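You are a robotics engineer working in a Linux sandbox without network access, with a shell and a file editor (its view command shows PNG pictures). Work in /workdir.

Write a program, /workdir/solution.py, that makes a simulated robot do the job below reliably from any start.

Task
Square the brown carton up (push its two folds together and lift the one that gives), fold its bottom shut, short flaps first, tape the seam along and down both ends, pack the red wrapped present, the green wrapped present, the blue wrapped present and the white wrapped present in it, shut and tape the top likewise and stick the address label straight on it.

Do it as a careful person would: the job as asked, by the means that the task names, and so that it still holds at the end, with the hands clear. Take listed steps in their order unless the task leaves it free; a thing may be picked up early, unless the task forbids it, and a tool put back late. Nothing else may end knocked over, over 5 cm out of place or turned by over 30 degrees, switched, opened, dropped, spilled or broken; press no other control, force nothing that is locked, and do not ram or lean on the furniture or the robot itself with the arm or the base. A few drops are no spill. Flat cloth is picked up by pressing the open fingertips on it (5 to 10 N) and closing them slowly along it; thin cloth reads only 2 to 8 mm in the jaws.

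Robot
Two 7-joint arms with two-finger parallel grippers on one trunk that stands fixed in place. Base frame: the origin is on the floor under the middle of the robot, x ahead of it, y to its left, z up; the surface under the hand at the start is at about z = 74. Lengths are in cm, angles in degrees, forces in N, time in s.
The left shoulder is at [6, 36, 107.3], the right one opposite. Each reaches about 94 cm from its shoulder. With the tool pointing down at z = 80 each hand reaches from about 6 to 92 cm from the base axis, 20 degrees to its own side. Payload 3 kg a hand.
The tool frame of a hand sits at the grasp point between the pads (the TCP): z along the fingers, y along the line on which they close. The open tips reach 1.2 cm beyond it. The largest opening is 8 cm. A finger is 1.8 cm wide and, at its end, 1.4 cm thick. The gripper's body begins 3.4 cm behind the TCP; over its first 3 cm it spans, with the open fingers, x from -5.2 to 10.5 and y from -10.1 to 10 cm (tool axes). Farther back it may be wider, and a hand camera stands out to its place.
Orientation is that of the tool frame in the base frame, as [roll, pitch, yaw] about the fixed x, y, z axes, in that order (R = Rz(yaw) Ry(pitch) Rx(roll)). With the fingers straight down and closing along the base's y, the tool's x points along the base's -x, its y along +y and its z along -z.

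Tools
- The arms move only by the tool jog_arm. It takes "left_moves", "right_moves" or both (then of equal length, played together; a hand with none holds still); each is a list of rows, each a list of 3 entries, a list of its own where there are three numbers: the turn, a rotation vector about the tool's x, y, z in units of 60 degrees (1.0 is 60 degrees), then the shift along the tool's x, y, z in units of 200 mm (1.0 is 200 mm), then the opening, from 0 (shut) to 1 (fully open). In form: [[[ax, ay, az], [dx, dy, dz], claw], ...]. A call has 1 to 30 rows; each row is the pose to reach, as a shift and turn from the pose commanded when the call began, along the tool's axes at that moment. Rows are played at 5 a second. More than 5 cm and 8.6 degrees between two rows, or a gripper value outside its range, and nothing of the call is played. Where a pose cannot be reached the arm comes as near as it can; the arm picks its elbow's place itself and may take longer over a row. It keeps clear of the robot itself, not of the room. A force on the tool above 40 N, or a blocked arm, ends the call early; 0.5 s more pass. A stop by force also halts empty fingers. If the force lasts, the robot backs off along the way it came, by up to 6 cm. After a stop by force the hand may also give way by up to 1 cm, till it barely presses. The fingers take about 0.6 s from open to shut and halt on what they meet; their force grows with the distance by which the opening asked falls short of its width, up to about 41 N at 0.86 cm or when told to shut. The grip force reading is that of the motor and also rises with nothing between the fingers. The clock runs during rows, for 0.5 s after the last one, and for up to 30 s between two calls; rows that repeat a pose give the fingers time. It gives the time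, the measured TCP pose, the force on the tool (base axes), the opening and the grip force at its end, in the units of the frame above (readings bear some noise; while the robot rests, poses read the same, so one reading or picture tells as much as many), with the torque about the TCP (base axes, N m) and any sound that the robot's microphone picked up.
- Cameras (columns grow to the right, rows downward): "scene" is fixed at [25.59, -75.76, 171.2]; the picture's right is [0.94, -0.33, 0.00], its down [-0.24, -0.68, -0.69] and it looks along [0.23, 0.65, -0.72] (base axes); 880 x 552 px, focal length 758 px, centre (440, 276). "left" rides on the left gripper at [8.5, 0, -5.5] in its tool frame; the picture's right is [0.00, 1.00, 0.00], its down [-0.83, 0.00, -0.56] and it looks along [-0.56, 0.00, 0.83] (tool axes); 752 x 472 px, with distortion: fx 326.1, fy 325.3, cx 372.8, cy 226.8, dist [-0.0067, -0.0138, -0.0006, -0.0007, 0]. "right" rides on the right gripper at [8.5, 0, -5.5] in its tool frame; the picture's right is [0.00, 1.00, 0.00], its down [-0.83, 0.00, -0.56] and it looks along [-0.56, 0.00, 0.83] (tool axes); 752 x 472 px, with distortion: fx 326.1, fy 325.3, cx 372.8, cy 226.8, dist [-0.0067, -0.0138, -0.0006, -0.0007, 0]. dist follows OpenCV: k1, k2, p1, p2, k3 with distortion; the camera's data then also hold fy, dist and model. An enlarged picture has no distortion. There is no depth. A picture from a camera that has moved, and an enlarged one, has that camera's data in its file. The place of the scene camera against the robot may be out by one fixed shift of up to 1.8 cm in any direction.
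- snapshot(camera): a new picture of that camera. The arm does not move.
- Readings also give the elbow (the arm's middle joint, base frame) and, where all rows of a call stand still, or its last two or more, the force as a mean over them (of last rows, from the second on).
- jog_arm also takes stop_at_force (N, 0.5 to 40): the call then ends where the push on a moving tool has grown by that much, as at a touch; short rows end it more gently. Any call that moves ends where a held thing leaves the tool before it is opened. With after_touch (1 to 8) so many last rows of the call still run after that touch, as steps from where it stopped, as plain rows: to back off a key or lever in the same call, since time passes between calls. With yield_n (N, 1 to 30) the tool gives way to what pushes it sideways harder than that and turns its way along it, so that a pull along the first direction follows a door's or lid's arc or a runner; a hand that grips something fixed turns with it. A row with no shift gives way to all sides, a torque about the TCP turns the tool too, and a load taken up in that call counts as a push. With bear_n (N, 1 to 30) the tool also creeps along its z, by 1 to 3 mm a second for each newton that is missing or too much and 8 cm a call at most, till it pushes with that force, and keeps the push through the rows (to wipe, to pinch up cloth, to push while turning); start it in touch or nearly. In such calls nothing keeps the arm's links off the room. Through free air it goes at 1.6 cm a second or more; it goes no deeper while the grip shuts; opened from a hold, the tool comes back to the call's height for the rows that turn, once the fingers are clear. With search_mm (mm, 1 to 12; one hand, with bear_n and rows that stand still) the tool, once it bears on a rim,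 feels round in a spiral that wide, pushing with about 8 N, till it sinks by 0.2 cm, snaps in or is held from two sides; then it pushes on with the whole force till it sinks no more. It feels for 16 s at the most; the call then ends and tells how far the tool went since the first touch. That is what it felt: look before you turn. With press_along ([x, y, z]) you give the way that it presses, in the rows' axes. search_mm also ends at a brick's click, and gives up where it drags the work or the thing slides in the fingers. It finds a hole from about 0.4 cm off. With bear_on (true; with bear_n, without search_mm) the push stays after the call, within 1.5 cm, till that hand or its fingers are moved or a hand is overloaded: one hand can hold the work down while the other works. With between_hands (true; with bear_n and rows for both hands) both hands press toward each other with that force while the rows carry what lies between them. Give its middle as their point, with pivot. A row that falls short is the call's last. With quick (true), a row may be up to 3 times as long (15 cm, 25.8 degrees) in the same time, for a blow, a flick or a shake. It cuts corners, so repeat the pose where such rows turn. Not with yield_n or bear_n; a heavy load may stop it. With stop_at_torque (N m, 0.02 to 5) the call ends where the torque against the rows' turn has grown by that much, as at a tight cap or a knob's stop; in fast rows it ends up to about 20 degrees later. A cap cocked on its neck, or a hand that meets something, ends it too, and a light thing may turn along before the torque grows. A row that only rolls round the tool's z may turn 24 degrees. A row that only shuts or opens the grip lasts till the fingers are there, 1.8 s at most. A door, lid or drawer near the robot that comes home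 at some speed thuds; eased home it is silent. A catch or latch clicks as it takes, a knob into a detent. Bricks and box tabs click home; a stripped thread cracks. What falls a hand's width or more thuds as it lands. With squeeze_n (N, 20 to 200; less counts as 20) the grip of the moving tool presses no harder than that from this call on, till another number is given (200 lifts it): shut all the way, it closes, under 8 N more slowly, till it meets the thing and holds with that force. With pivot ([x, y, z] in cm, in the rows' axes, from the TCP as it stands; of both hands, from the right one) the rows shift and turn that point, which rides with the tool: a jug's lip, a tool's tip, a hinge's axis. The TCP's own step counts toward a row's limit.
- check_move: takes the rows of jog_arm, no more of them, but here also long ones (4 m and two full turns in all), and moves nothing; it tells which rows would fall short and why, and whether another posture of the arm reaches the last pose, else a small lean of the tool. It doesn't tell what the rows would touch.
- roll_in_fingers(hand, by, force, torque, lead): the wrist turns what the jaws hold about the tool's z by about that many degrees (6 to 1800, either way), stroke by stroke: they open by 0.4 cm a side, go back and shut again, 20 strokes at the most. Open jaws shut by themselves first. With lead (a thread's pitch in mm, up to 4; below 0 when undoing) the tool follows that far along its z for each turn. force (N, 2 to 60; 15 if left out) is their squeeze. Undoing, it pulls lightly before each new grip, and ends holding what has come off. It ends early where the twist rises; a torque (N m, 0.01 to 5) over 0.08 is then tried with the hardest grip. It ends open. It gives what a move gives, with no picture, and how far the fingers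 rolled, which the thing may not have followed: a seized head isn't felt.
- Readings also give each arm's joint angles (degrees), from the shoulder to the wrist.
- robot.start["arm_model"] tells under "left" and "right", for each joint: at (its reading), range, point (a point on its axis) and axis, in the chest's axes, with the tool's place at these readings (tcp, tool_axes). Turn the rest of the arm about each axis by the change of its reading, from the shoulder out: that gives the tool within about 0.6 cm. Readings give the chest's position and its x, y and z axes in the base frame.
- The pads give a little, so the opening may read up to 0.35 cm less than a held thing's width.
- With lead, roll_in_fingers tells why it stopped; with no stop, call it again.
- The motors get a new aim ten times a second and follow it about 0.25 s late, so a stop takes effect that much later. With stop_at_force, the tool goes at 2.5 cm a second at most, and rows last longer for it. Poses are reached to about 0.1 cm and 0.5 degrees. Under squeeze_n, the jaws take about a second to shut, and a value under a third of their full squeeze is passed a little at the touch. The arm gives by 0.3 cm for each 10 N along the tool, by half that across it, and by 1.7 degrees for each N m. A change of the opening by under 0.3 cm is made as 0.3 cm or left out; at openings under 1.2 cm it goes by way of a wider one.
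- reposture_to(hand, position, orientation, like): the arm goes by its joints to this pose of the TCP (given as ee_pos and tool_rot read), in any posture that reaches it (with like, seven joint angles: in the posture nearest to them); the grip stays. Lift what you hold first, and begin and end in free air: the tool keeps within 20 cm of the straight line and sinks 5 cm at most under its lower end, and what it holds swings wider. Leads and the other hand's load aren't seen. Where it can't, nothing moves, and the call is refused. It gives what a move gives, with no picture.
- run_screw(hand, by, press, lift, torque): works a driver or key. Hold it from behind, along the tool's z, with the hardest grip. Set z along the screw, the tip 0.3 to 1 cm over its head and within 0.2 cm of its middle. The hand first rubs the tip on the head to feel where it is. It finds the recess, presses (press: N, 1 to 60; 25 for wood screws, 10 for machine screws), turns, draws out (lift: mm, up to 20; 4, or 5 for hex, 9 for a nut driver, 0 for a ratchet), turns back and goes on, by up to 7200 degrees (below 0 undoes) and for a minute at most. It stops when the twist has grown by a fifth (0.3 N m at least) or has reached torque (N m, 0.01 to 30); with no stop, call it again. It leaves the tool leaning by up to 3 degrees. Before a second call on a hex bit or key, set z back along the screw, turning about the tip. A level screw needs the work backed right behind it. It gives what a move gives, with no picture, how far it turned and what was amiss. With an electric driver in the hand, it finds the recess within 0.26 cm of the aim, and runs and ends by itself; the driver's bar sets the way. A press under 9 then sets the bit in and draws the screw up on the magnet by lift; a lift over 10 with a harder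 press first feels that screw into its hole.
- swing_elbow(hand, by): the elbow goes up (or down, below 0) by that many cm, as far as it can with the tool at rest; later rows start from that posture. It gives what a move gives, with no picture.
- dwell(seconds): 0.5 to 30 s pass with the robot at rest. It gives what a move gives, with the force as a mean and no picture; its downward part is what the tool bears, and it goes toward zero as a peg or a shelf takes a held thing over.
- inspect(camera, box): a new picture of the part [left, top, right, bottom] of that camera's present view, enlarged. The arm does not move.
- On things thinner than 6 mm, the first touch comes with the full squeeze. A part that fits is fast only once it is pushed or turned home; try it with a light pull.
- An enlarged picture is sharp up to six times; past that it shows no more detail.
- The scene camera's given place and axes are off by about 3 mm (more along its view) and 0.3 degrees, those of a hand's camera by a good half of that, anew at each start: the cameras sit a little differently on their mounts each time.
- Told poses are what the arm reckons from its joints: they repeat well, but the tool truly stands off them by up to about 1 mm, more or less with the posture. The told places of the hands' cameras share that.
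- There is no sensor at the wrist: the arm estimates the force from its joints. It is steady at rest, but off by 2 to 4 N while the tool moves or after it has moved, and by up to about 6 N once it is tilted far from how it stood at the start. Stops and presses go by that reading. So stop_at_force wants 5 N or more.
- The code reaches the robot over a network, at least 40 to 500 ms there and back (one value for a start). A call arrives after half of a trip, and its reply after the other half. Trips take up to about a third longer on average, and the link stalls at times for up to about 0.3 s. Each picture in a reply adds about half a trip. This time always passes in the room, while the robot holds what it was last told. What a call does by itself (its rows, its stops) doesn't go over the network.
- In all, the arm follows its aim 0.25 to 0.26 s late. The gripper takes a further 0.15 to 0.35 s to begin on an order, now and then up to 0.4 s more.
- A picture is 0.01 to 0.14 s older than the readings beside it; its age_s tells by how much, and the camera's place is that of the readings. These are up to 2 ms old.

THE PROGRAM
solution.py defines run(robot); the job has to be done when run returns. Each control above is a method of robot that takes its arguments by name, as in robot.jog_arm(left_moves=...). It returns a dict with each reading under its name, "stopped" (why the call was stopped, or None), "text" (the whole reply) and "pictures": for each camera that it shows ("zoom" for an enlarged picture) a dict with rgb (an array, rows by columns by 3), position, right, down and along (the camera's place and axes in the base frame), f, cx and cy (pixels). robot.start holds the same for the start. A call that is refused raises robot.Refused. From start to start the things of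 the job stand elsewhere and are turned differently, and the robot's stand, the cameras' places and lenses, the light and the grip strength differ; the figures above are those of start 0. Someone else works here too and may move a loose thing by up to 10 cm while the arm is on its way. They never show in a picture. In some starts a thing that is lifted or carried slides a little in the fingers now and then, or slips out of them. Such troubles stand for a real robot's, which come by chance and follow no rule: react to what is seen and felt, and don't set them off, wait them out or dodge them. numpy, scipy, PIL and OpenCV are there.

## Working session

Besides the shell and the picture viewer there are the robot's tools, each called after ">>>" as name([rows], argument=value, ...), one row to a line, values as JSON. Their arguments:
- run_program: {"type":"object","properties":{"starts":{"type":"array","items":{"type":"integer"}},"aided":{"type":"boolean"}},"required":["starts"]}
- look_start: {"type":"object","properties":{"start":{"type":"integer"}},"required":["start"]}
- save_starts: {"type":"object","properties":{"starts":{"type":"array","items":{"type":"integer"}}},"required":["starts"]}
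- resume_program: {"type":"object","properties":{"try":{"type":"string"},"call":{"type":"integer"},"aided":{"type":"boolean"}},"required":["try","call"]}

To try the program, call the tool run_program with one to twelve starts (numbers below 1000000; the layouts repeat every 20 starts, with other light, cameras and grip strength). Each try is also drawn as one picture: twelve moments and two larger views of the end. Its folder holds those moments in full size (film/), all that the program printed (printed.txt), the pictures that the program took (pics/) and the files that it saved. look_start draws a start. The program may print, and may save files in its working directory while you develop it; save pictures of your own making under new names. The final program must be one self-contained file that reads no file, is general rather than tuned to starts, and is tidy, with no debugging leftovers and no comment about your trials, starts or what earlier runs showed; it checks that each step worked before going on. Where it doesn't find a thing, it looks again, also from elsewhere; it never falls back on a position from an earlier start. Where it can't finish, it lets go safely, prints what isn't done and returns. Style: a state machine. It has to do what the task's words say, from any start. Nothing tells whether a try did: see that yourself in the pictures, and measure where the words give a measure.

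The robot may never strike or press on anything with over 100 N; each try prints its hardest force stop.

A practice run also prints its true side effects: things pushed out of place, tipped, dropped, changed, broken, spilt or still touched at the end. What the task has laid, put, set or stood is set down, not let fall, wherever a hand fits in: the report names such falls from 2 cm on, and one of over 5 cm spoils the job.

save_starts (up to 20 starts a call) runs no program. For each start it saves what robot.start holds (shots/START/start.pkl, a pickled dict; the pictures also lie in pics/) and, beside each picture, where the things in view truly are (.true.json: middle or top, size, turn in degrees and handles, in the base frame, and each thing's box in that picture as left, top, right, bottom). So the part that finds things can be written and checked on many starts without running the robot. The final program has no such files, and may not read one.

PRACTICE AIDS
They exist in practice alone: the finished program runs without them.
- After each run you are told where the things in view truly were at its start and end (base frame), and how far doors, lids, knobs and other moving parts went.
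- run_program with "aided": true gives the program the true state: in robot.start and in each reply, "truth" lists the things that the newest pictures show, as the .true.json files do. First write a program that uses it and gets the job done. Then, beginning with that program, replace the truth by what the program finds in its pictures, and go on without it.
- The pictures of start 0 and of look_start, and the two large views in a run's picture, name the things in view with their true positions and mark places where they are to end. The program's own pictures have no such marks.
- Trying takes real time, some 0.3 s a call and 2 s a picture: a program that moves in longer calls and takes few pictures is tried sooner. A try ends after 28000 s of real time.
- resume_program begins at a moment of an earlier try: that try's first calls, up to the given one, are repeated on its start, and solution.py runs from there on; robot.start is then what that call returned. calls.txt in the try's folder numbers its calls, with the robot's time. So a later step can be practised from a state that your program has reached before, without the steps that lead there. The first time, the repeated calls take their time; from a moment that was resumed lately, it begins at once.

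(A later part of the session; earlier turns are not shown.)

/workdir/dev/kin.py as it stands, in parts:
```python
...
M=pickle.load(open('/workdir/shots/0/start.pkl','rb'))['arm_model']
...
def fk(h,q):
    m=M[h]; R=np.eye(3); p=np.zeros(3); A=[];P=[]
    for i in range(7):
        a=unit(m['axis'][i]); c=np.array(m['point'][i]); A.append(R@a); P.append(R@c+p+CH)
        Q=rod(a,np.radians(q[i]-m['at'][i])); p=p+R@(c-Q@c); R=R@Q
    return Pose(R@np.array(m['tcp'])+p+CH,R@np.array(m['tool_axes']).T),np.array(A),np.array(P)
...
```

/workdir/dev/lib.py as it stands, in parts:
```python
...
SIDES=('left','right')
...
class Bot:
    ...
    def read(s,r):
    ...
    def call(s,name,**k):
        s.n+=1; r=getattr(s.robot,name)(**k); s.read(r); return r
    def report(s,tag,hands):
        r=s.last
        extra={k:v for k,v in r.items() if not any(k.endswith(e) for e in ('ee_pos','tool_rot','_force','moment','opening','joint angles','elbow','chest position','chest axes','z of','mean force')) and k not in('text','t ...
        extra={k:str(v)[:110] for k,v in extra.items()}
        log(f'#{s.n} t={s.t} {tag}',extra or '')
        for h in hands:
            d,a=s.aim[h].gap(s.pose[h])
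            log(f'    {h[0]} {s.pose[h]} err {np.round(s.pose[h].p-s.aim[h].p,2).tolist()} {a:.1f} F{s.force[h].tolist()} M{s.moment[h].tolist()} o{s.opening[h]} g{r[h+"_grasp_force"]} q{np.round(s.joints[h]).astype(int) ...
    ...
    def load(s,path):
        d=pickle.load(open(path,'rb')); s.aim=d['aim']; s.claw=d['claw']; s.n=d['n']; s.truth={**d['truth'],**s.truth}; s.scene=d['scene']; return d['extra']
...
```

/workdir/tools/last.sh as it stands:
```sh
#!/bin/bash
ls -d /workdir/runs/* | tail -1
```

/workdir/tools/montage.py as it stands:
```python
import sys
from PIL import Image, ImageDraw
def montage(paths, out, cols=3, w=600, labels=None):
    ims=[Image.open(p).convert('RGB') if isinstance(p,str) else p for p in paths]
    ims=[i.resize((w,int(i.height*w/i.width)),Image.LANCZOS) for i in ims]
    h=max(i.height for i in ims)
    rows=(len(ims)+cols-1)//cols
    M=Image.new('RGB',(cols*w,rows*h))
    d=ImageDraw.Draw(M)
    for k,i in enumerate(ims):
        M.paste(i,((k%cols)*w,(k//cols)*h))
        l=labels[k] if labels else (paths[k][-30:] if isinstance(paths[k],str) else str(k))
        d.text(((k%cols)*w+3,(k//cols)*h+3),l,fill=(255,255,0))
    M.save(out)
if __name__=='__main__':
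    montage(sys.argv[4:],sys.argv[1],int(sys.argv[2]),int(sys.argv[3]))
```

View /workdir/view/m.png

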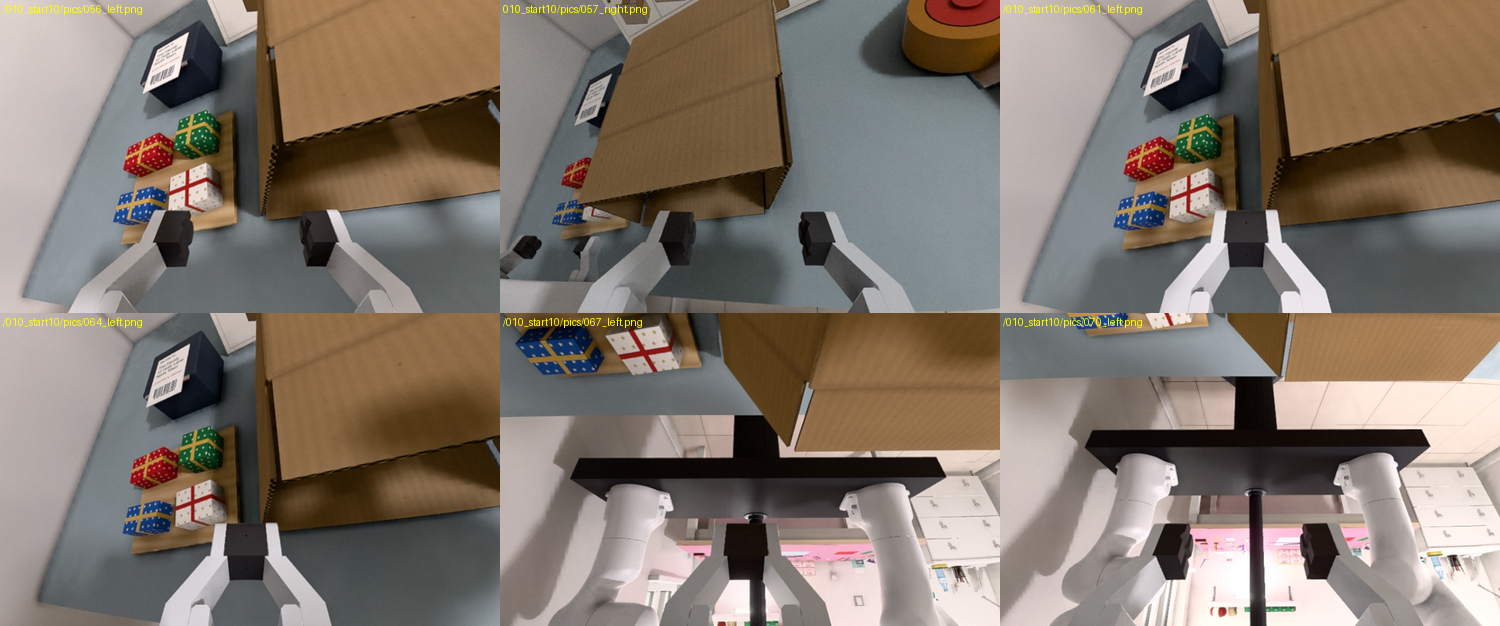

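```bash
cd /workdir; ls; cat dev/lib.py
```

```text
dev
pics
runs
shots
solution.py
start0
tools
view
import numpy as np, json, os, sys, time, pickle
from scipy.spatial.transform import Rotation as Rot
SIDES=('left','right')
X,Y,Z=np.eye(3)
def vec(*a): return np.array(a,float)
def unit(v): v=np.asarray(v,float); return v/np.linalg.norm(v)
def rot(axis,deg): return Rot.from_rotvec(unit(axis)*np.radians(deg)).as_matrix()
def rotvec(R): return np.degrees(Rot.from_matrix(R).as_rotvec())
def heading(deg): return vec(np.cos(np.radians(deg)),np.sin(np.radians(deg)),0)
def wrap(a,p=360): return (a+p/2)%p-p/2
class Pose:
    def __init__(s,p,R=None): s.p=np.array(p,float); s.R=np.eye(3) if R is None else np.array(R,float)
    def __matmul__(s,o):
        if isinstance(o,Pose): return Pose(s.p+s.R@o.p,s.R@o.R)
        return np.asarray(o,float)@s.R.T+s.p
    def inv(s): return Pose(-s.R.T@s.p,s.R.T)
    def moved(s,d): return Pose(s.p+np.asarray(d,float),s.R)
    def turned(s,axis,deg,about=None):
        Q=rot(axis,deg); c=s.p if about is None else np.asarray(about,float)
        return Pose(c+Q@(s.p-c),Q@s.R)
    def toward(s,o,f): return Pose(s.p+f*(o.p-s.p), s.R@Rot.from_rotvec(f*Rot.from_matrix(s.R.T@o.R).as_rotvec()).as_matrix())
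    def gap(s,o): return np.linalg.norm(s.p-o.p), np.linalg.norm(rotvec(s.R.T@o.R))
    def __repr__(s): return f'P({np.round(s.p,2).tolist()} z{np.round(s.R[:,2],2).tolist()} x{np.round(s.R[:,0],2).tolist()})'
def frame(z,x):
    z=unit(z); x=unit(np.asarray(x,float)-z*np.dot(x,z)); return np.column_stack([x,np.cross(z,x),z])
def down(yaw=0): return frame(-Z,-heading(yaw))
LOG=None
def log(*a):
    global LOG
    if LOG is None: LOG=open('log.txt','a')
    print(*a,file=LOG,flush=True)
class Bot:
    def __init__(s,robot):
        s.robot=robot; s.n=0; s.truth={}; s.read(robot.start)
        s.aim={h:s.pose[h] for h in SIDES}; s.claw={h:min(8,s.opening[h]) for h in SIDES}
    def read(s,r):
        s.last=r
        for t in r.get('truth') or []:
            k=t['name']+(str(t['size']) if t['name']=='wrapped present' else '')
            s.truth[k]=t
        if 'left_ee_pos' not in r: return
        s.t=r['t']
        s.pose={h:Pose(r[h+'_ee_pos'],Rot.from_euler('xyz',r[h+'_tool_rot'],degrees=True).as_matrix()) for h in SIDES}
        s.force={h:np.array(r[h+'_force']) for h in SIDES}
        s.moment={h:np.array(r[h+'_moment']) for h in SIDES}
        s.opening={h:r[h+'_opening'] for h in SIDES}
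        s.joints={h:np.array(r[h+'_joint angles']) for h in SIDES}
    def call(s,name,**k):
        s.n+=1; r=getattr(s.robot,name)(**k); s.read(r); return r
    def report(s,tag,hands):
        r=s.last
        extra={k:v for k,v in r.items() if not any(k.endswith(e) for e in ('ee_pos','tool_rot','_force','moment','opening','joint angles','elbow','chest position','chest axes','z of','mean force')) and k not in('text','t','pictures','truth') and not k.startswith('stopped in') and v}
        extra={k:str(v)[:110] for k,v in extra.items()}
        log(f'#{s.n} t={s.t} {tag}',extra or '')
        for h in hands:
            d,a=s.aim[h].gap(s.pose[h])
            log(f'    {h[0]} {s.pose[h]} err {np.round(s.pose[h].p-s.aim[h].p,2).tolist()} {a:.1f} F{s.force[h].tolist()} M{s.moment[h].tolist()} o{s.opening[h]} g{r[h+"_grasp_force"]} q{np.round(s.joints[h]).astype(int).tolist()}')
    def go(s,left=None,right=None,step=4.5,turn=8.0,tag='',**opts):
        """left/right: list of Pose or (Pose, claw)."""
        paths={h:(p if isinstance(p,list) else [p]) for h,p in (('left',left),('right',right)) if p is not None}
        n=max(len(p) for p in paths.values())
        rows={h:[] for h in paths}; cur={h:(s.aim[h],s.claw[h]) for h in paths}
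        for i in range(n):
            nxt={}
            for h,p in paths.items():
                w=p[min(i,len(p)-1)]
                nxt[h]=(w if isinstance(w,tuple) else (w,cur[h][1]))
            m=1
            for h in paths:
                d,a=cur[h][0].gap(nxt[h][0]); m=max(m,int(np.ceil(max(d/step,a/turn)-1e-6)))
            for h in paths:
                for k in range(1,m+1): rows[h].append((cur[h][0].toward(nxt[h][0],k/m),cur[h][1]+(nxt[h][1]-cur[h][1])*k/m))
            cur=nxt
        total=len(next(iter(rows.values()))); calls=-(-total//30); size=-(-total//calls)
        for i in range(0,total,size):
            args={}
            for h in rows:
                inv=s.aim[h].inv(); out=[]
                for P,c in rows[h][i:i+size]:
                    D=inv@P; out.append([(rotvec(D.R)/60).tolist(),(D.p/20).tolist(),float(np.clip(c/8,0,1))])
                args[h+'_moves']=out
            r=s.call('jog_arm',**args,**opts)
            for h in rows: s.aim[h],s.claw[h]=rows[h][min(i+size,total)-1]
            s.report(tag,list(rows))
            for h in rows:
                if any(k.startswith(h+' hand out of reach') for k in r): s.aim[h]=s.pose[h]
            if r['stopped'] or opts.get('bear_n') or opts.get('yield_n'):
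                for h in rows: s.aim[h]=s.pose[h]
                if r['stopped']: return r['stopped']
        return None
    def grip(s,h,claw,**o):
        return s.go(**{h:[(s.aim[h],claw)]},tag='grip',**o)
    def snap(s,cam):
        r=s.call('snapshot',camera=cam); return r['pictures'][cam]
    def zoom(s,cam,box):
        r=s.call('inspect',camera=cam,box=[int(round(b)) for b in box]); return r['pictures']['zoom']
    def watch(s,p,radius=22,tag=''):
        """scene zoom on a point"""
        c=s.scene; d=np.asarray(p,float)-c['position']; z=d@c['along']
        u=c['cx']+c['f']*(d@c['right'])/z; v=c['cy']+c['f']*(d@c['down'])/z; r=c['f']*radius/z
        r=min(r,275); u=np.clip(u,r*1.59,880-r*1.59); v=np.clip(v,r,552-r)
        pic=s.zoom('scene',[max(0,u-r*1.59),v-r,min(880,u+r*1.59),v+r]); s.show(tag); return pic
    def show(s,tag=''):
        T=s.last.get('truth') or []
        log(f'  [{s.n}] truth {tag}:',' | '.join((t['name'].replace('brown carton ','').replace(' flap','').replace('bottom','B').replace('top','T')+(f" {t['now']}" if 'now' in t else f" {t.get('centre',t.get('top'))} y{t.get('yaw')} t{t.get('tilt')}")) for t in sorted(T,key=lambda t:(t['name'][-9:],t['name'])) if ('carton' in t['name'] and 'leaflet' not in t['name'] and 'inside' not in t['name'] and abs(t.get('now',1))>0.5) or 'gun' in t['name']))
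    def save(s,name,**extra):
        pickle.dump(dict(aim=s.aim,claw=s.claw,n=s.n,truth=s.truth,scene=s.scene,pose=s.pose,extra=extra),open(f'state_{name}.pkl','wb')); log('SAVED',name,'call',s.n)
    def load(s,path):
        d=pickle.load(open(path,'rb')); s.aim=d['aim']; s.claw=d['claw']; s.n=d['n']; s.truth={**d['truth'],**s.truth}; s.scene=d['scene']; return d['extra']
def begin(robot):
    b=Bot(robot)
    if 'scene' in robot.start.get('pictures',{}): b.scene={k:v for k,v in robot.start['pictures']['scene'].items() if k!='rgb'}
    return b
CAM=Pose([8.5,0,-5.5],np.column_stack([[0,1,0],[-0.8268,0,-0.5625],[-0.5625,0,0.8268]]))
def look_pose(cam_pos,target,up):
    """tool pose that puts the hand camera at cam_pos looking at target, picture's up along `up`"""
    a=unit(np.asarray(target,float)-cam_pos); d=unit(-np.asarray(up,float)+a*np.dot(up,a)); r=np.cross(d,a)
    return Pose(cam_pos,np.column_stack([r,d,a]))@CAM.inv()
```

```bash
cd /workdir; cat solution.py; cat dev/kin.py; cat dev/cam.py; cat tools/v.sh; ls runs; ls dev
```

```text
import sys; sys.path.insert(0,'/workdir/dev')
from lib import *
def run(robot):
    b=begin(robot); b.load('/workdir/runs/009_start10/state_d.pkl')
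    # carton frame: origin centre of front wall's inner face
    def hands(O,pitch,th,back=0):
        t=np.radians(th); w=vec(0,-np.cos(t),np.sin(t)); n=vec(0,np.sin(t),np.cos(t))
        Q=rot(Y,pitch); out=[]
        for s in (1,-1):
            p=vec(-11.5,11*s,0)+0.2*s*n+9*w
            z=np.cos(np.radians(25))*X-np.sin(np.radians(25))*w
            P=Pose(O+Q@p,Q@frame(z,w)); out.append(P.moved(-back*P.R[:,2]))
        return out
    O=vec(61.7,-5.3,74.4)
    b.go(left=(Pose([42,10,105],down(-100)),5),right=(Pose([42,-25,105],down(100)),5))
    b.go(left=Pose([42,8,100],down(-179)),right=Pose([42,-22,100],down(179)))
    L,R=hands(O,0,63,6); b.go(left=L.moved([0,0,6]),right=R.moved([0,0,6])); b.go(left=L,right=R)
    b.snap('left'); b.snap('right')
    L,R=hands(O,0,63); b.go(left=L,right=R,step=1.5)
    b.go(left=(L,0),right=(R,0))
    H=[hands(O+vec(0,0,1),0,t) for t in np.linspace(63,90,6)]
    b.go(left=[h[0] for h in H],right=[h[1] for h in H]); b.snap('left'); b.show('squared')
    b.save('e')
    H=[]
    for f in np.linspace(0,1,16)[1:]:
        a=np.radians(90*f); H.append(hands(vec(61.7-14*f,-8*f-5.3*(1-f),74.4+12.5*np.sin(a)+1.5),90*f,90))
    b.go(left=[h[0] for h in H],right=[h[1] for h in H]); b.snap('left'); b.show('up')
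    L,R=hands(vec(47.7,-8,86.6),90,90); b.go(left=L,right=R,step=0.5); b.snap('left'); b.show('down')
    b.save('f')
    b.go(left=(L,5),right=(R,5))
    b.go(left=L.moved([0,0,10]),right=R.moved([0,0,10]))
    b.snap('left'); b.show('free'); b.watch([55,-8,85],25,tag='free'); b.save('g')
from lib import *
import pickle
M=pickle.load(open('/workdir/shots/0/start.pkl','rb'))['arm_model']
CH=vec(0,0,107.28)
def rod(a,t):
    K=np.array([[0,-a[2],a[1]],[a[2],0,-a[0]],[-a[1],a[0],0]]); return np.eye(3)+np.sin(t)*K+(1-np.cos(t))*K@K
def fk(h,q):
    m=M[h]; R=np.eye(3); p=np.zeros(3); A=[];P=[]
    for i in range(7):
        a=unit(m['axis'][i]); c=np.array(m['point'][i]); A.append(R@a); P.append(R@c+p+CH)
        Q=rod(a,np.radians(q[i]-m['at'][i])); p=p+R@(c-Q@c); R=R@Q
    return Pose(R@np.array(m['tcp'])+p+CH,R@np.array(m['tool_axes']).T),np.array(A),np.array(P)
def ik(h,T,q,it=60,pull=0.0):
    q=np.array(q,float); lo,hi=np.array(M[h]['range']).T; mid=(lo+hi)/2; half=(hi-lo)/2
    for k in range(it):
        F,A,P=fk(h,q); e=np.r_[(T.p-F.p)/20,np.radians(rotvec(T.R@F.R.T))]
        if np.abs(e).max()<2e-4 and k>2: break
        J=np.vstack([np.cross(A,F.p-P).T/20,A.T])
        u=(q-mid)/half; w=1/(1+ 30*np.abs(u)**8); Jw=J*w
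        Ji=Jw.T@np.linalg.inv(Jw@J.T+1e-4*np.eye(6))
        g=-0.05*np.sign(u)*np.abs(u)**7*(k<it-15)
        d=Ji@e+(np.eye(7)-Ji@J)@g; d*=min(1,0.25/max(np.abs(d).max(),1e-9))
        q=np.clip(q+np.degrees(d),lo,hi)
    F,_,P=fk(h,q); return q,F.gap(T),np.min(np.minimum(q-lo,hi-q)),P
def follow(h,poses,q=None,verbose=True):
    q=np.array(M[h]['at']) if q is None else q; cur=fk(h,q)[0]; worst=(0,0,999)
    for T in poses:
        d,a=cur.gap(T); n=int(max(1,d/5,a/10)); w=[0,0,999]
        for k in range(1,n+1):
            q,g,m,P=ik(h,cur.toward(T,k/n),q); w=[max(w[0],g[0]),max(w[1],g[1]),min(w[2],m)]
        cur=T; worst=(max(worst[0],w[0]),max(worst[1],w[1]),min(worst[2],w[2]))
        if verbose: print(h[0],T,np.round(q).astype(int).tolist(),'err %.1f %.1f margin %.0f'%tuple(w),'elbow',P[3].round().tolist(),'wrist',P[5].round().tolist())
    return q,worst
import numpy as np, json, cv2
from PIL import Image
def load(path):
    c=json.load(open(path.replace('.png','.json'))); c={k:(np.array(v) if isinstance(v,list) else v) for k,v in c.items()}
    c['rgb']=np.array(Image.open(path).convert('RGB')); return c
def KD(c): return np.array([[c['f'],0,c['cx']],[0,c.get('fy',c['f']),c['cy']],[0,0,1.]]), np.array(c.get('dist',np.zeros(5)),float)
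def axes(c): return np.array([c['right'],c['down'],c['along']],float)
def project(c,P):
    P=np.asarray(P,float); q=(P.reshape(-1,3)-c['position'])@axes(c).T
    K,D=KD(c); x=q[:,0]/q[:,2]; y=q[:,1]/q[:,2]; r2=x*x+y*y; r2c=np.minimum(r2,2.5); k=1+D[0]*r2c+D[1]*r2c*r2c
    u=K[0,0]*(x*k+2*D[2]*x*y+D[3]*(r2+2*x*x))+K[0,2]; v=K[1,1]*(y*k+D[2]*(r2+2*y*y)+2*D[3]*x*y)+K[1,2]
    return np.stack([u,v],-1).reshape(P.shape[:-1]+(2,))
def rays(c,uv):
    K,D=KD(c); n=cv2.undistortPoints(np.asarray(uv,float).reshape(-1,1,2),K,D).reshape(-1,2)
    return np.c_[n,np.ones(len(n))]@axes(c)
def onplane(c,uv,p0,n=(0,0,1)):
    if np.isscalar(p0): p0=np.array([0,0,p0])
    r=rays(c,uv); n=np.array(n,float); t=((p0-c['position'])@n)/(r@n); return c['position']+r*t[:,None]
def rectify(c,o,ex,ey,rx,ry,res=20):
    xs=np.arange(rx[0],rx[1],1/res); ys=np.arange(ry[1],ry[0],-1/res)
    G=np.asarray(o,float)+xs[None,:,None]*np.asarray(ex,float)+ys[:,None,None]*np.asarray(ey,float)
    uv=project(c,G).astype(np.float32); return cv2.remap(c['rgb'],uv[...,0],uv[...,1],cv2.INTER_CUBIC)
def grid(im,rx,ry,res,every=1,lab=2):
    im=im.copy(); ov=im.copy()
    for x in range(int(np.ceil(rx[0])),int(rx[1])+1):
        if x%every==0: u=int((x-rx[0])*res); cv2.line(ov,(u,0),(u,im.shape[0]),(0,255,255) if x%5==0 else (255,255,255),1)
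    for y in range(int(np.ceil(ry[0])),int(ry[1])+1):
        if y%every==0: v=int((ry[1]-y)*res); cv2.line(ov,(0,v),(im.shape[1],v),(0,255,255) if y%5==0 else (255,255,255),1)
    im=cv2.addWeighted(im,.75,ov,.25,0)
    for x in range(int(np.ceil(rx[0])),int(rx[1])+1):
        if x%lab==0: cv2.putText(im,str(x),(int((x-rx[0])*res)+2,12),0,.4,(255,255,0),1)
    for y in range(int(np.ceil(ry[0])),int(ry[1])+1):
        if y%lab==0: cv2.putText(im,str(y),(2,int((ry[1]-y)*res)-2),0,.4,(255,255,0),1)
    return im
#!/bin/bash
# montage of the newest run's pictures: v.sh cols width [sed range]
cd /workdir; d=${RUN:-$(tools/last.sh)}
python3 tools/montage.py view/m.png ${1:-3} ${2:-500} $(ls $d/pics/*.png | grep -v /000_ | sed -n "${3:-1,\$p}")
002_start0
003_start10
004_start10
005_start10
006_start10
007_start10
008_start10
009_start10
010_start10
__pycache__
cam.py
kin.py
lib.py
```

View /workdir/start0/pics/000_scene.png

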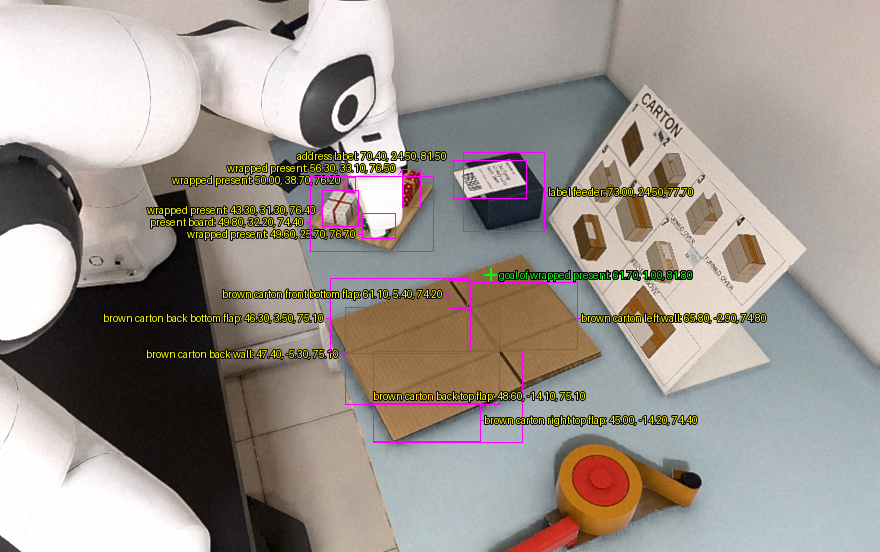

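```bash
cd /workdir; python3 tools/montage.py view/m.png 3 600 shots/1/pics/000_scene.png shots/12/pics/000_scene.png shots/19/pics/000_scene.png shots/4/pics/000_scene.png shots/10/pics/000_scene.png shots/7/pics/000_scene.png; cat shots/1/pics/000_scene.true.json | head -c 5000; ls pics | head
```

```text
{"time_s": 0.0, "things": [{"name": "brown carton", "centre": [53.0, -2.3, 74.2], "size": [22.0, 10.1, 0.4], "yaw": -99.0, "tilt": 0, "foot_top_z": [74.0, 74.3]}, {"name": "wrapped present", "centre": [45.2, 17.6, 76.5], "size": [7.0, 4.4, 3.4], "yaw": 143.0, "tilt": 0, "foot_top_z": [74.8, 78.2], "box": [337, 251, 384, 298]}, {"name": "brown carton inside", "top": [48.6, -1.6, 81.8], "size": [20.8, 13.8], "yaw": -99.0}, {"name": "wrapped present", "centre": [37.6, 24.0, 76.7], "size": [5.0, 5.0, 3.8], "yaw": 136.0, "tilt": 0, "foot_top_z": [74.8, 78.6], "box": [295, 288, 337, 330]}, {"name": "wrapped present", "centre": [50.6, 24.0, 76.2], "size": [6.6, 4.0, 2.8], "yaw": 138.0, "tilt": 0, "foot_top_z": [74.8, 77.6], "box": [310, 221, 354, 262]}, {"name": "wrapped present", "centre": [43.0, 30.5, 76.4], "size": [5.6, 4.6, 3.2], "yaw": 145.0, "tilt": 0, "foot_top_z": [74.8, 78.0], "box": [266, 253, 309, 296]}, {"name": "address label", "centre": [64.3, 25.5, 81.5], "size": [7.6, 11.4, 0.0], "yaw": -106.0, "tilt": 0, "foot_top_z": [81.4, 81.6], "box": [303, 127, 369, 195]}, {"name": "brown carton back wall", "centre": [50.6, -17.1, 75.1], "moves": "turns", "axis": [-0.99, 0.16, 0.0], "pivot": [48.8, -27.9, 74.9], "now": 178.0, "shut_open": [90.0, 0.0], "box": [487, 254, 564, 312]}, {"name": "brown carton back top flap", "centre": [59.4, -18.5, 75.1], "handles": [[62.3, -19.0, 75.1]], "moves": "turns", "axis": [0.16, 0.99, 0.0], "pivot": [55.6, -17.9, 75.1], "now": 0.0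, "shut_open": [90.0, 0.0], "box": [559, 228, 630, 250]}, {"name": "brown carton front top flap", "centre": [61.8, -3.7, 74.2], "handles": [[64.8, -4.2, 74.2]], "moves": "turns", "axis": [-0.16, -0.99, 0.0], "pivot": [58.0, -3.1, 74.2], "now": 0.0, "shut_open": [90.0, 0.0], "box": [444, 179, 481, 191]}, {"name": "brown carton left wall", "centre": [53.6, 1.2, 74.8], "moves": "turns", "axis": [-0.99, 0.16, 0.0], "pivot": [52.4, -6.2, 74.9], "now": 2.0, "shut_open": [90.0, 0.0], "box": [411, 214, 500, 285]}, {"name": "brown carton left top flap", "centre": [62.0, -0.2, 74.8], "handles": [[64.9, -0.7, 74.8]], "moves": "turns", "axis": [0.16, 0.99, -0.03], "pivot": [58.2, 0.4, 74.8], "now": 0.0, "shut_open": [90.0, 0.0], "box": [430, 179, 481, 231]}, {"name": "brown carton back bottom flap", "centre": [41.9, -15.7, 75.1], "handles": [[38.3, -18.7, 75.1]], "moves": "turns", "axis": [-0.16, -0.99, 0.0], "pivot": [45.6, -16.3, 75.1], "now": 0.0, "shut_open": [90.0, 0.0], "box": [477, 288, 603, 366]}, {"name": "brown carton front bottom flap", "centre": [44.3, -0.9, 74.2], "handles": [[41.9, 3.1, 74.2]], "moves": "turns", "axis": [0.16, 0.99, 0.0], "pivot": [48.1, -1.5, 74.2], "now": 0.0, "shut_open": [90.0, 0.0], "box": [398, 287, 510, 339]}, {"name": "brown carton left bottom flap", "centre": [45.2, 2.5, 74.8], "handles": [[41.9, 0.7, 74.9]], "moves": "turns", "axis": [-0.16, -0.99, 0.03], "pivot": [49.0, 1.9, 74.8], "now": 0.0, "shut_open": [90.0, 0.0], "box": [398, 260, 487, 323]}, {"name": "present board", "centre": [44.1, 24.0, 74.4], "size": [19.0, 17.0, 0.8], "yaw": 140.0, "tilt": 0, "foot_top_z": [74.0, 74.8], "box": [259, 213, 396, 346]}]}
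```

View /workdir/view/m.png

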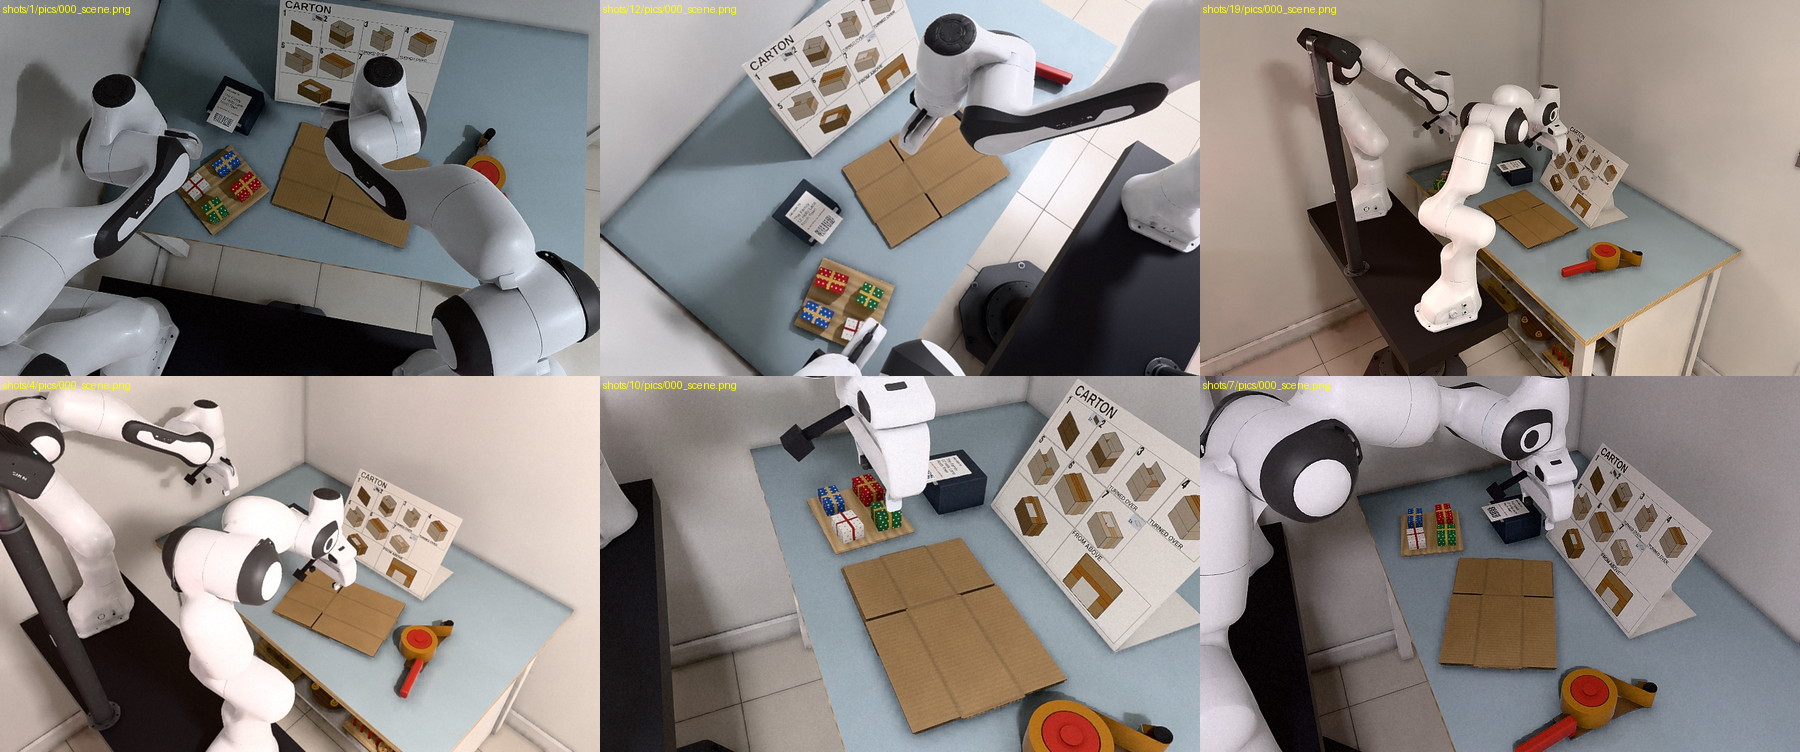

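```bash
cd /workdir; python3 - <<'E'
import re
s=open('dev/lib.py').read()
old=s[s.index("            for h in rows:\n                if any(k.startswith(h+' hand out of reach')"):s.index("        return None\n    def grip")]
new='''            short=any('out of reach' in k for k in r)
            if r['stopped'] or short or opts.get('bear_n') or opts.get('yield_n'):
                for h in rows: s.aim[h]=s.pose[h]
                if r['stopped'] or short:
                    for h in rows:
                        if abs(s.claw[h]-c0[h])>0.01: s.claw[h]=s.opening[h]
                    if short and s.strict: raise Short(tag)
                    return r['stopped'] or 'short'
'''
s=s.replace(old,new).replace("            r=s.call('jog_arm',**args,**opts)\n","            c0=dict(s.claw); r=s.call('jog_arm',**args,**opts)\n").replace("class Bot:\n","class Short(Exception): pass\nclass Bot:\n    strict=True\n")
s=s.replace("    def snap(s,cam):","""    def repose(s,h,P,like=None):
        k=dict(hand=h,position=P.p.tolist(),orientation=Rot.from_matrix(P.R).as_euler('xyz',degrees=True).tolist())
        if like is not None: k['like']=[float(v) for v in like]
        s.call('reposture_to',**k); s.aim[h]=P; s.report('repose',[h])
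    def wait(s,t):
        s.call('dwell',seconds=t); s.report('dwell',SIDES)
    def snap(s,cam):""")
open('dev/lib.py','w').write(s)
E
python3 - <<'E'
import json,glob
for i in range(20):
    T={}
    for f in glob.glob(f'/workdir/shots/{i}/pics/*.true.json'):
        for t in json.load(open(f))['things']: T[t['name']]=t
    def g(n):
        t=T.get(n)
        return f"({t['centre'][0]:.0f},{t['centre'][1]:.0f},{t['yaw']:.0f})" if t else '-'
    c=json.load(open(f'/workdir/shots/{i}/pics/000_scene.json'))
    print(i,'carton',g('brown carton'),'board',g('present board'),'label',g('address label'),'leaf',g('carton leaflet'),'gun',g('red tape gun'),'cam',[round(v) for v in c['position']])
E
```

```text
0 carton - board (50,32,-132) label (70,24,-90) leaf - gun - cam [26, -76, 171]
1 carton (53,-2,-99) board (44,24,140) label (64,26,-106) leaf - gun - cam [10, -3, 208]
2 carton (53,-2,-85) board - label (73,29,-113) leaf - gun - cam [3, -93, 153]
3 carton (69,6,-87) board (59,32,90) label (84,26,-79) leaf - gun - cam [12, -52, 134]
4 carton (57,-11,-75) board (49,20,-12) label (74,22,-91) leaf - gun - cam [-29, -91, 202]
5 carton (53,-7,-71) board (52,23,-66) label (71,26,-76) leaf (88,-8,-98) gun - cam [17, -61, 145]
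6 carton (48,-9,-63) board - label (65,25,-78) leaf - gun - cam [9, -62, 145]
7 carton (65,-3,-116) board (55,27,-104) label (75,20,-90) leaf (94,-8,-90) gun - cam [27, -90, 163]
8 carton (52,-9,-114) board (43,18,3) label (66,24,-72) leaf (82,-15,-77) gun - cam [14, -63, 148]
9 carton (63,-9,-108) board (53,19,-9) label (78,20,-79) leaf - gun - cam [20, -61, 147]
10 carton (62,-6,-90) board (57,19,-86) label (75,20,-90) leaf - gun - cam [34, -65, 142]
11 carton (57,-8,-91) board (51,25,90) label (67,20,-93) leaf - gun - cam [6, -61, 135]
12 carton (60,-1,-111) board - label (70,20,-90) leaf - gun - cam [44, 22, 176]
13 carton (48,5,-63) board - label (67,27,-106) leaf - gun - cam [29, -67, 138]
14 carton (54,-6,-65) board (49,34,34) label (72,30,-88) leaf - gun - cam [24, -53, 151]
15 carton (51,-1,-86) board (44,24,-39) label (67,28,-85) leaf - gun - cam [35, -61, 149]
16 carton (55,-0,-108) board (46,27,-135) label (66,26,-95) leaf (87,-1,-88) gun - cam [13, -59, 134]
17 carton (45,-5,-79) board (37,28,60) label (60,29,-80) leaf - gun - cam [40, -94, 162]
18 carton (52,-1,-90) board (46,29,88) label (65,24,-90) leaf (84,-4,-90) gun - cam [25, -65, 137]
19 carton (55,-1,-91) board (42,30,128) label (67,21,-101) leaf (84,-10,-99) gun - cam [-56, -149, 198]
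```

```bash
cd /workdir; grep -h "gun" runs/00[3-5]*/log.txt | head -5 | cut -c1-600; grep -h "tape gun" -r runs/003_start10/*.txt runs/002_start0/*.txt | head -5 | cut -c1-500; ls runs/003_start10 runs/003_start10/pics; python3 - <<'E'
import sys; sys.path.insert(0,'/workdir/dev')
from kin import *
for h in SIDES:
    F,A,P=fk(h,M[h]['at']); print(h,F); print(np.round(A,2).tolist()); print(np.round(P,1).tolist())
E
```

```text
{'name': 'red tape gun', 'centre': [63.5, -43.0, 76.9], 'size': [30.7, 12.5, 5.8], 'yaw': 10.0, 'tilt': 0, 'foot_top_z': [74.0, 79.8], 'handles': [[54.6, -46.3, 76.9]]}
  [5] truth : brown carton [61.5, -5.7, 74.2] y-90.0 t0 | inside [57.1, -5.6, 81.9] y-90.0 tNone | left wall 2.0 | right wall 2.0 | red tape gun [63.5, -43.1, 76.9] y9.0 t0 | back wall 178.0 | left top flap 0.0 | right top flap -0.0 | left bottom flap 0.0 | right bottom flap -0.0
  [7] truth 8: brown carton [61.5, -5.7, 74.2] y-90.0 t0 | inside [57.1, -5.7, 81.8] y-90.0 tNone | left wall 2.0 | right wall 2.0 | red tape gun [63.5, -43.1, 76.9] y9.0 t0 | left top flap 0.0 | left bottom flap 0.0 | back wall 178.0 | right top flap -0.0 | right bottom flap -0.0
  [9] truth 20: brown carton [61.5, -5.7, 74.2] y-90.0 t0 | inside [57.1, -5.7, 81.8] y-90.0 tNone | left wall 2.0 | right wall 2.0 | left top flap 0.0 | left bottom flap 0.0 | back wall 178.0 | red tape gun [63.5, -43.1, 76.9] y9.0 t0 | right bottom flap -0.0 | right top flap -0.0
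  [15] truth back: brown carton [61.6, -5.7, 74.6] y-90.0 t2 | inside [57.1, -6.0, 82.2] y-90.0 tNone | left wall 2.0 | right wall 2.0 | red tape gun [63.5, -43.1, 76.9] y9.0 t0 | back wall 178.0 | left top flap 0.0 | left bottom flap 0.0 | right top flap 0.1 | right bottom flap 0.1
runs/003_start10:
calls.txt
film
film.png
pics
printed.txt
solution.py

runs/003_start10/pics:
000_left.json
000_left.png
000_right.json
000_right.png
000_scene.json
000_scene.png
004_right.json
004_right.png
left P([46.72, 27.67, 108.09] z[0.0, 0.0, -1.0] x[-1.0, -0.0, -0.0])
[[0.0, 0.0, -1.0], [0.08, 1.0, 0.0], [0.4, -0.03, -0.92], [0.18, 0.98, 0.04], [-0.87, 0.14, 0.47], [0.16, 0.99, 0.0], [-0.0, 0.0, 1.0]]
[[6.0, 36.0, 107.3], [6.0, 36.0, 107.3], [-6.6, 37.0, 136.2], [0.8, 35.5, 139.5], [38.0, 29.1, 128.8], [38.0, 29.1, 128.8], [46.7, 27.7, 118.1]]
right P([40.9, -3.8, 107.04] z[0.0, -0.0, -1.0] x[-1.0, 0.0, -0.0])
[[0.0, 0.0, 1.0], [-0.6, 0.8, 0.0], [-0.17, -0.13, 0.98], [-0.67, 0.74, -0.02], [0.65, 0.57, -0.5], [-0.66, 0.75, -0.0], [0.0, -0.0, -1.0]]
[[6.0, -36.0, 107.3], [6.0, -36.0, 107.3], [0.6, -40.0, 138.2], [6.5, -34.6, 139.9], [34.3, -9.6, 127.8], [34.3, -9.6, 127.8], [40.9, -3.8, 117.0]]
```

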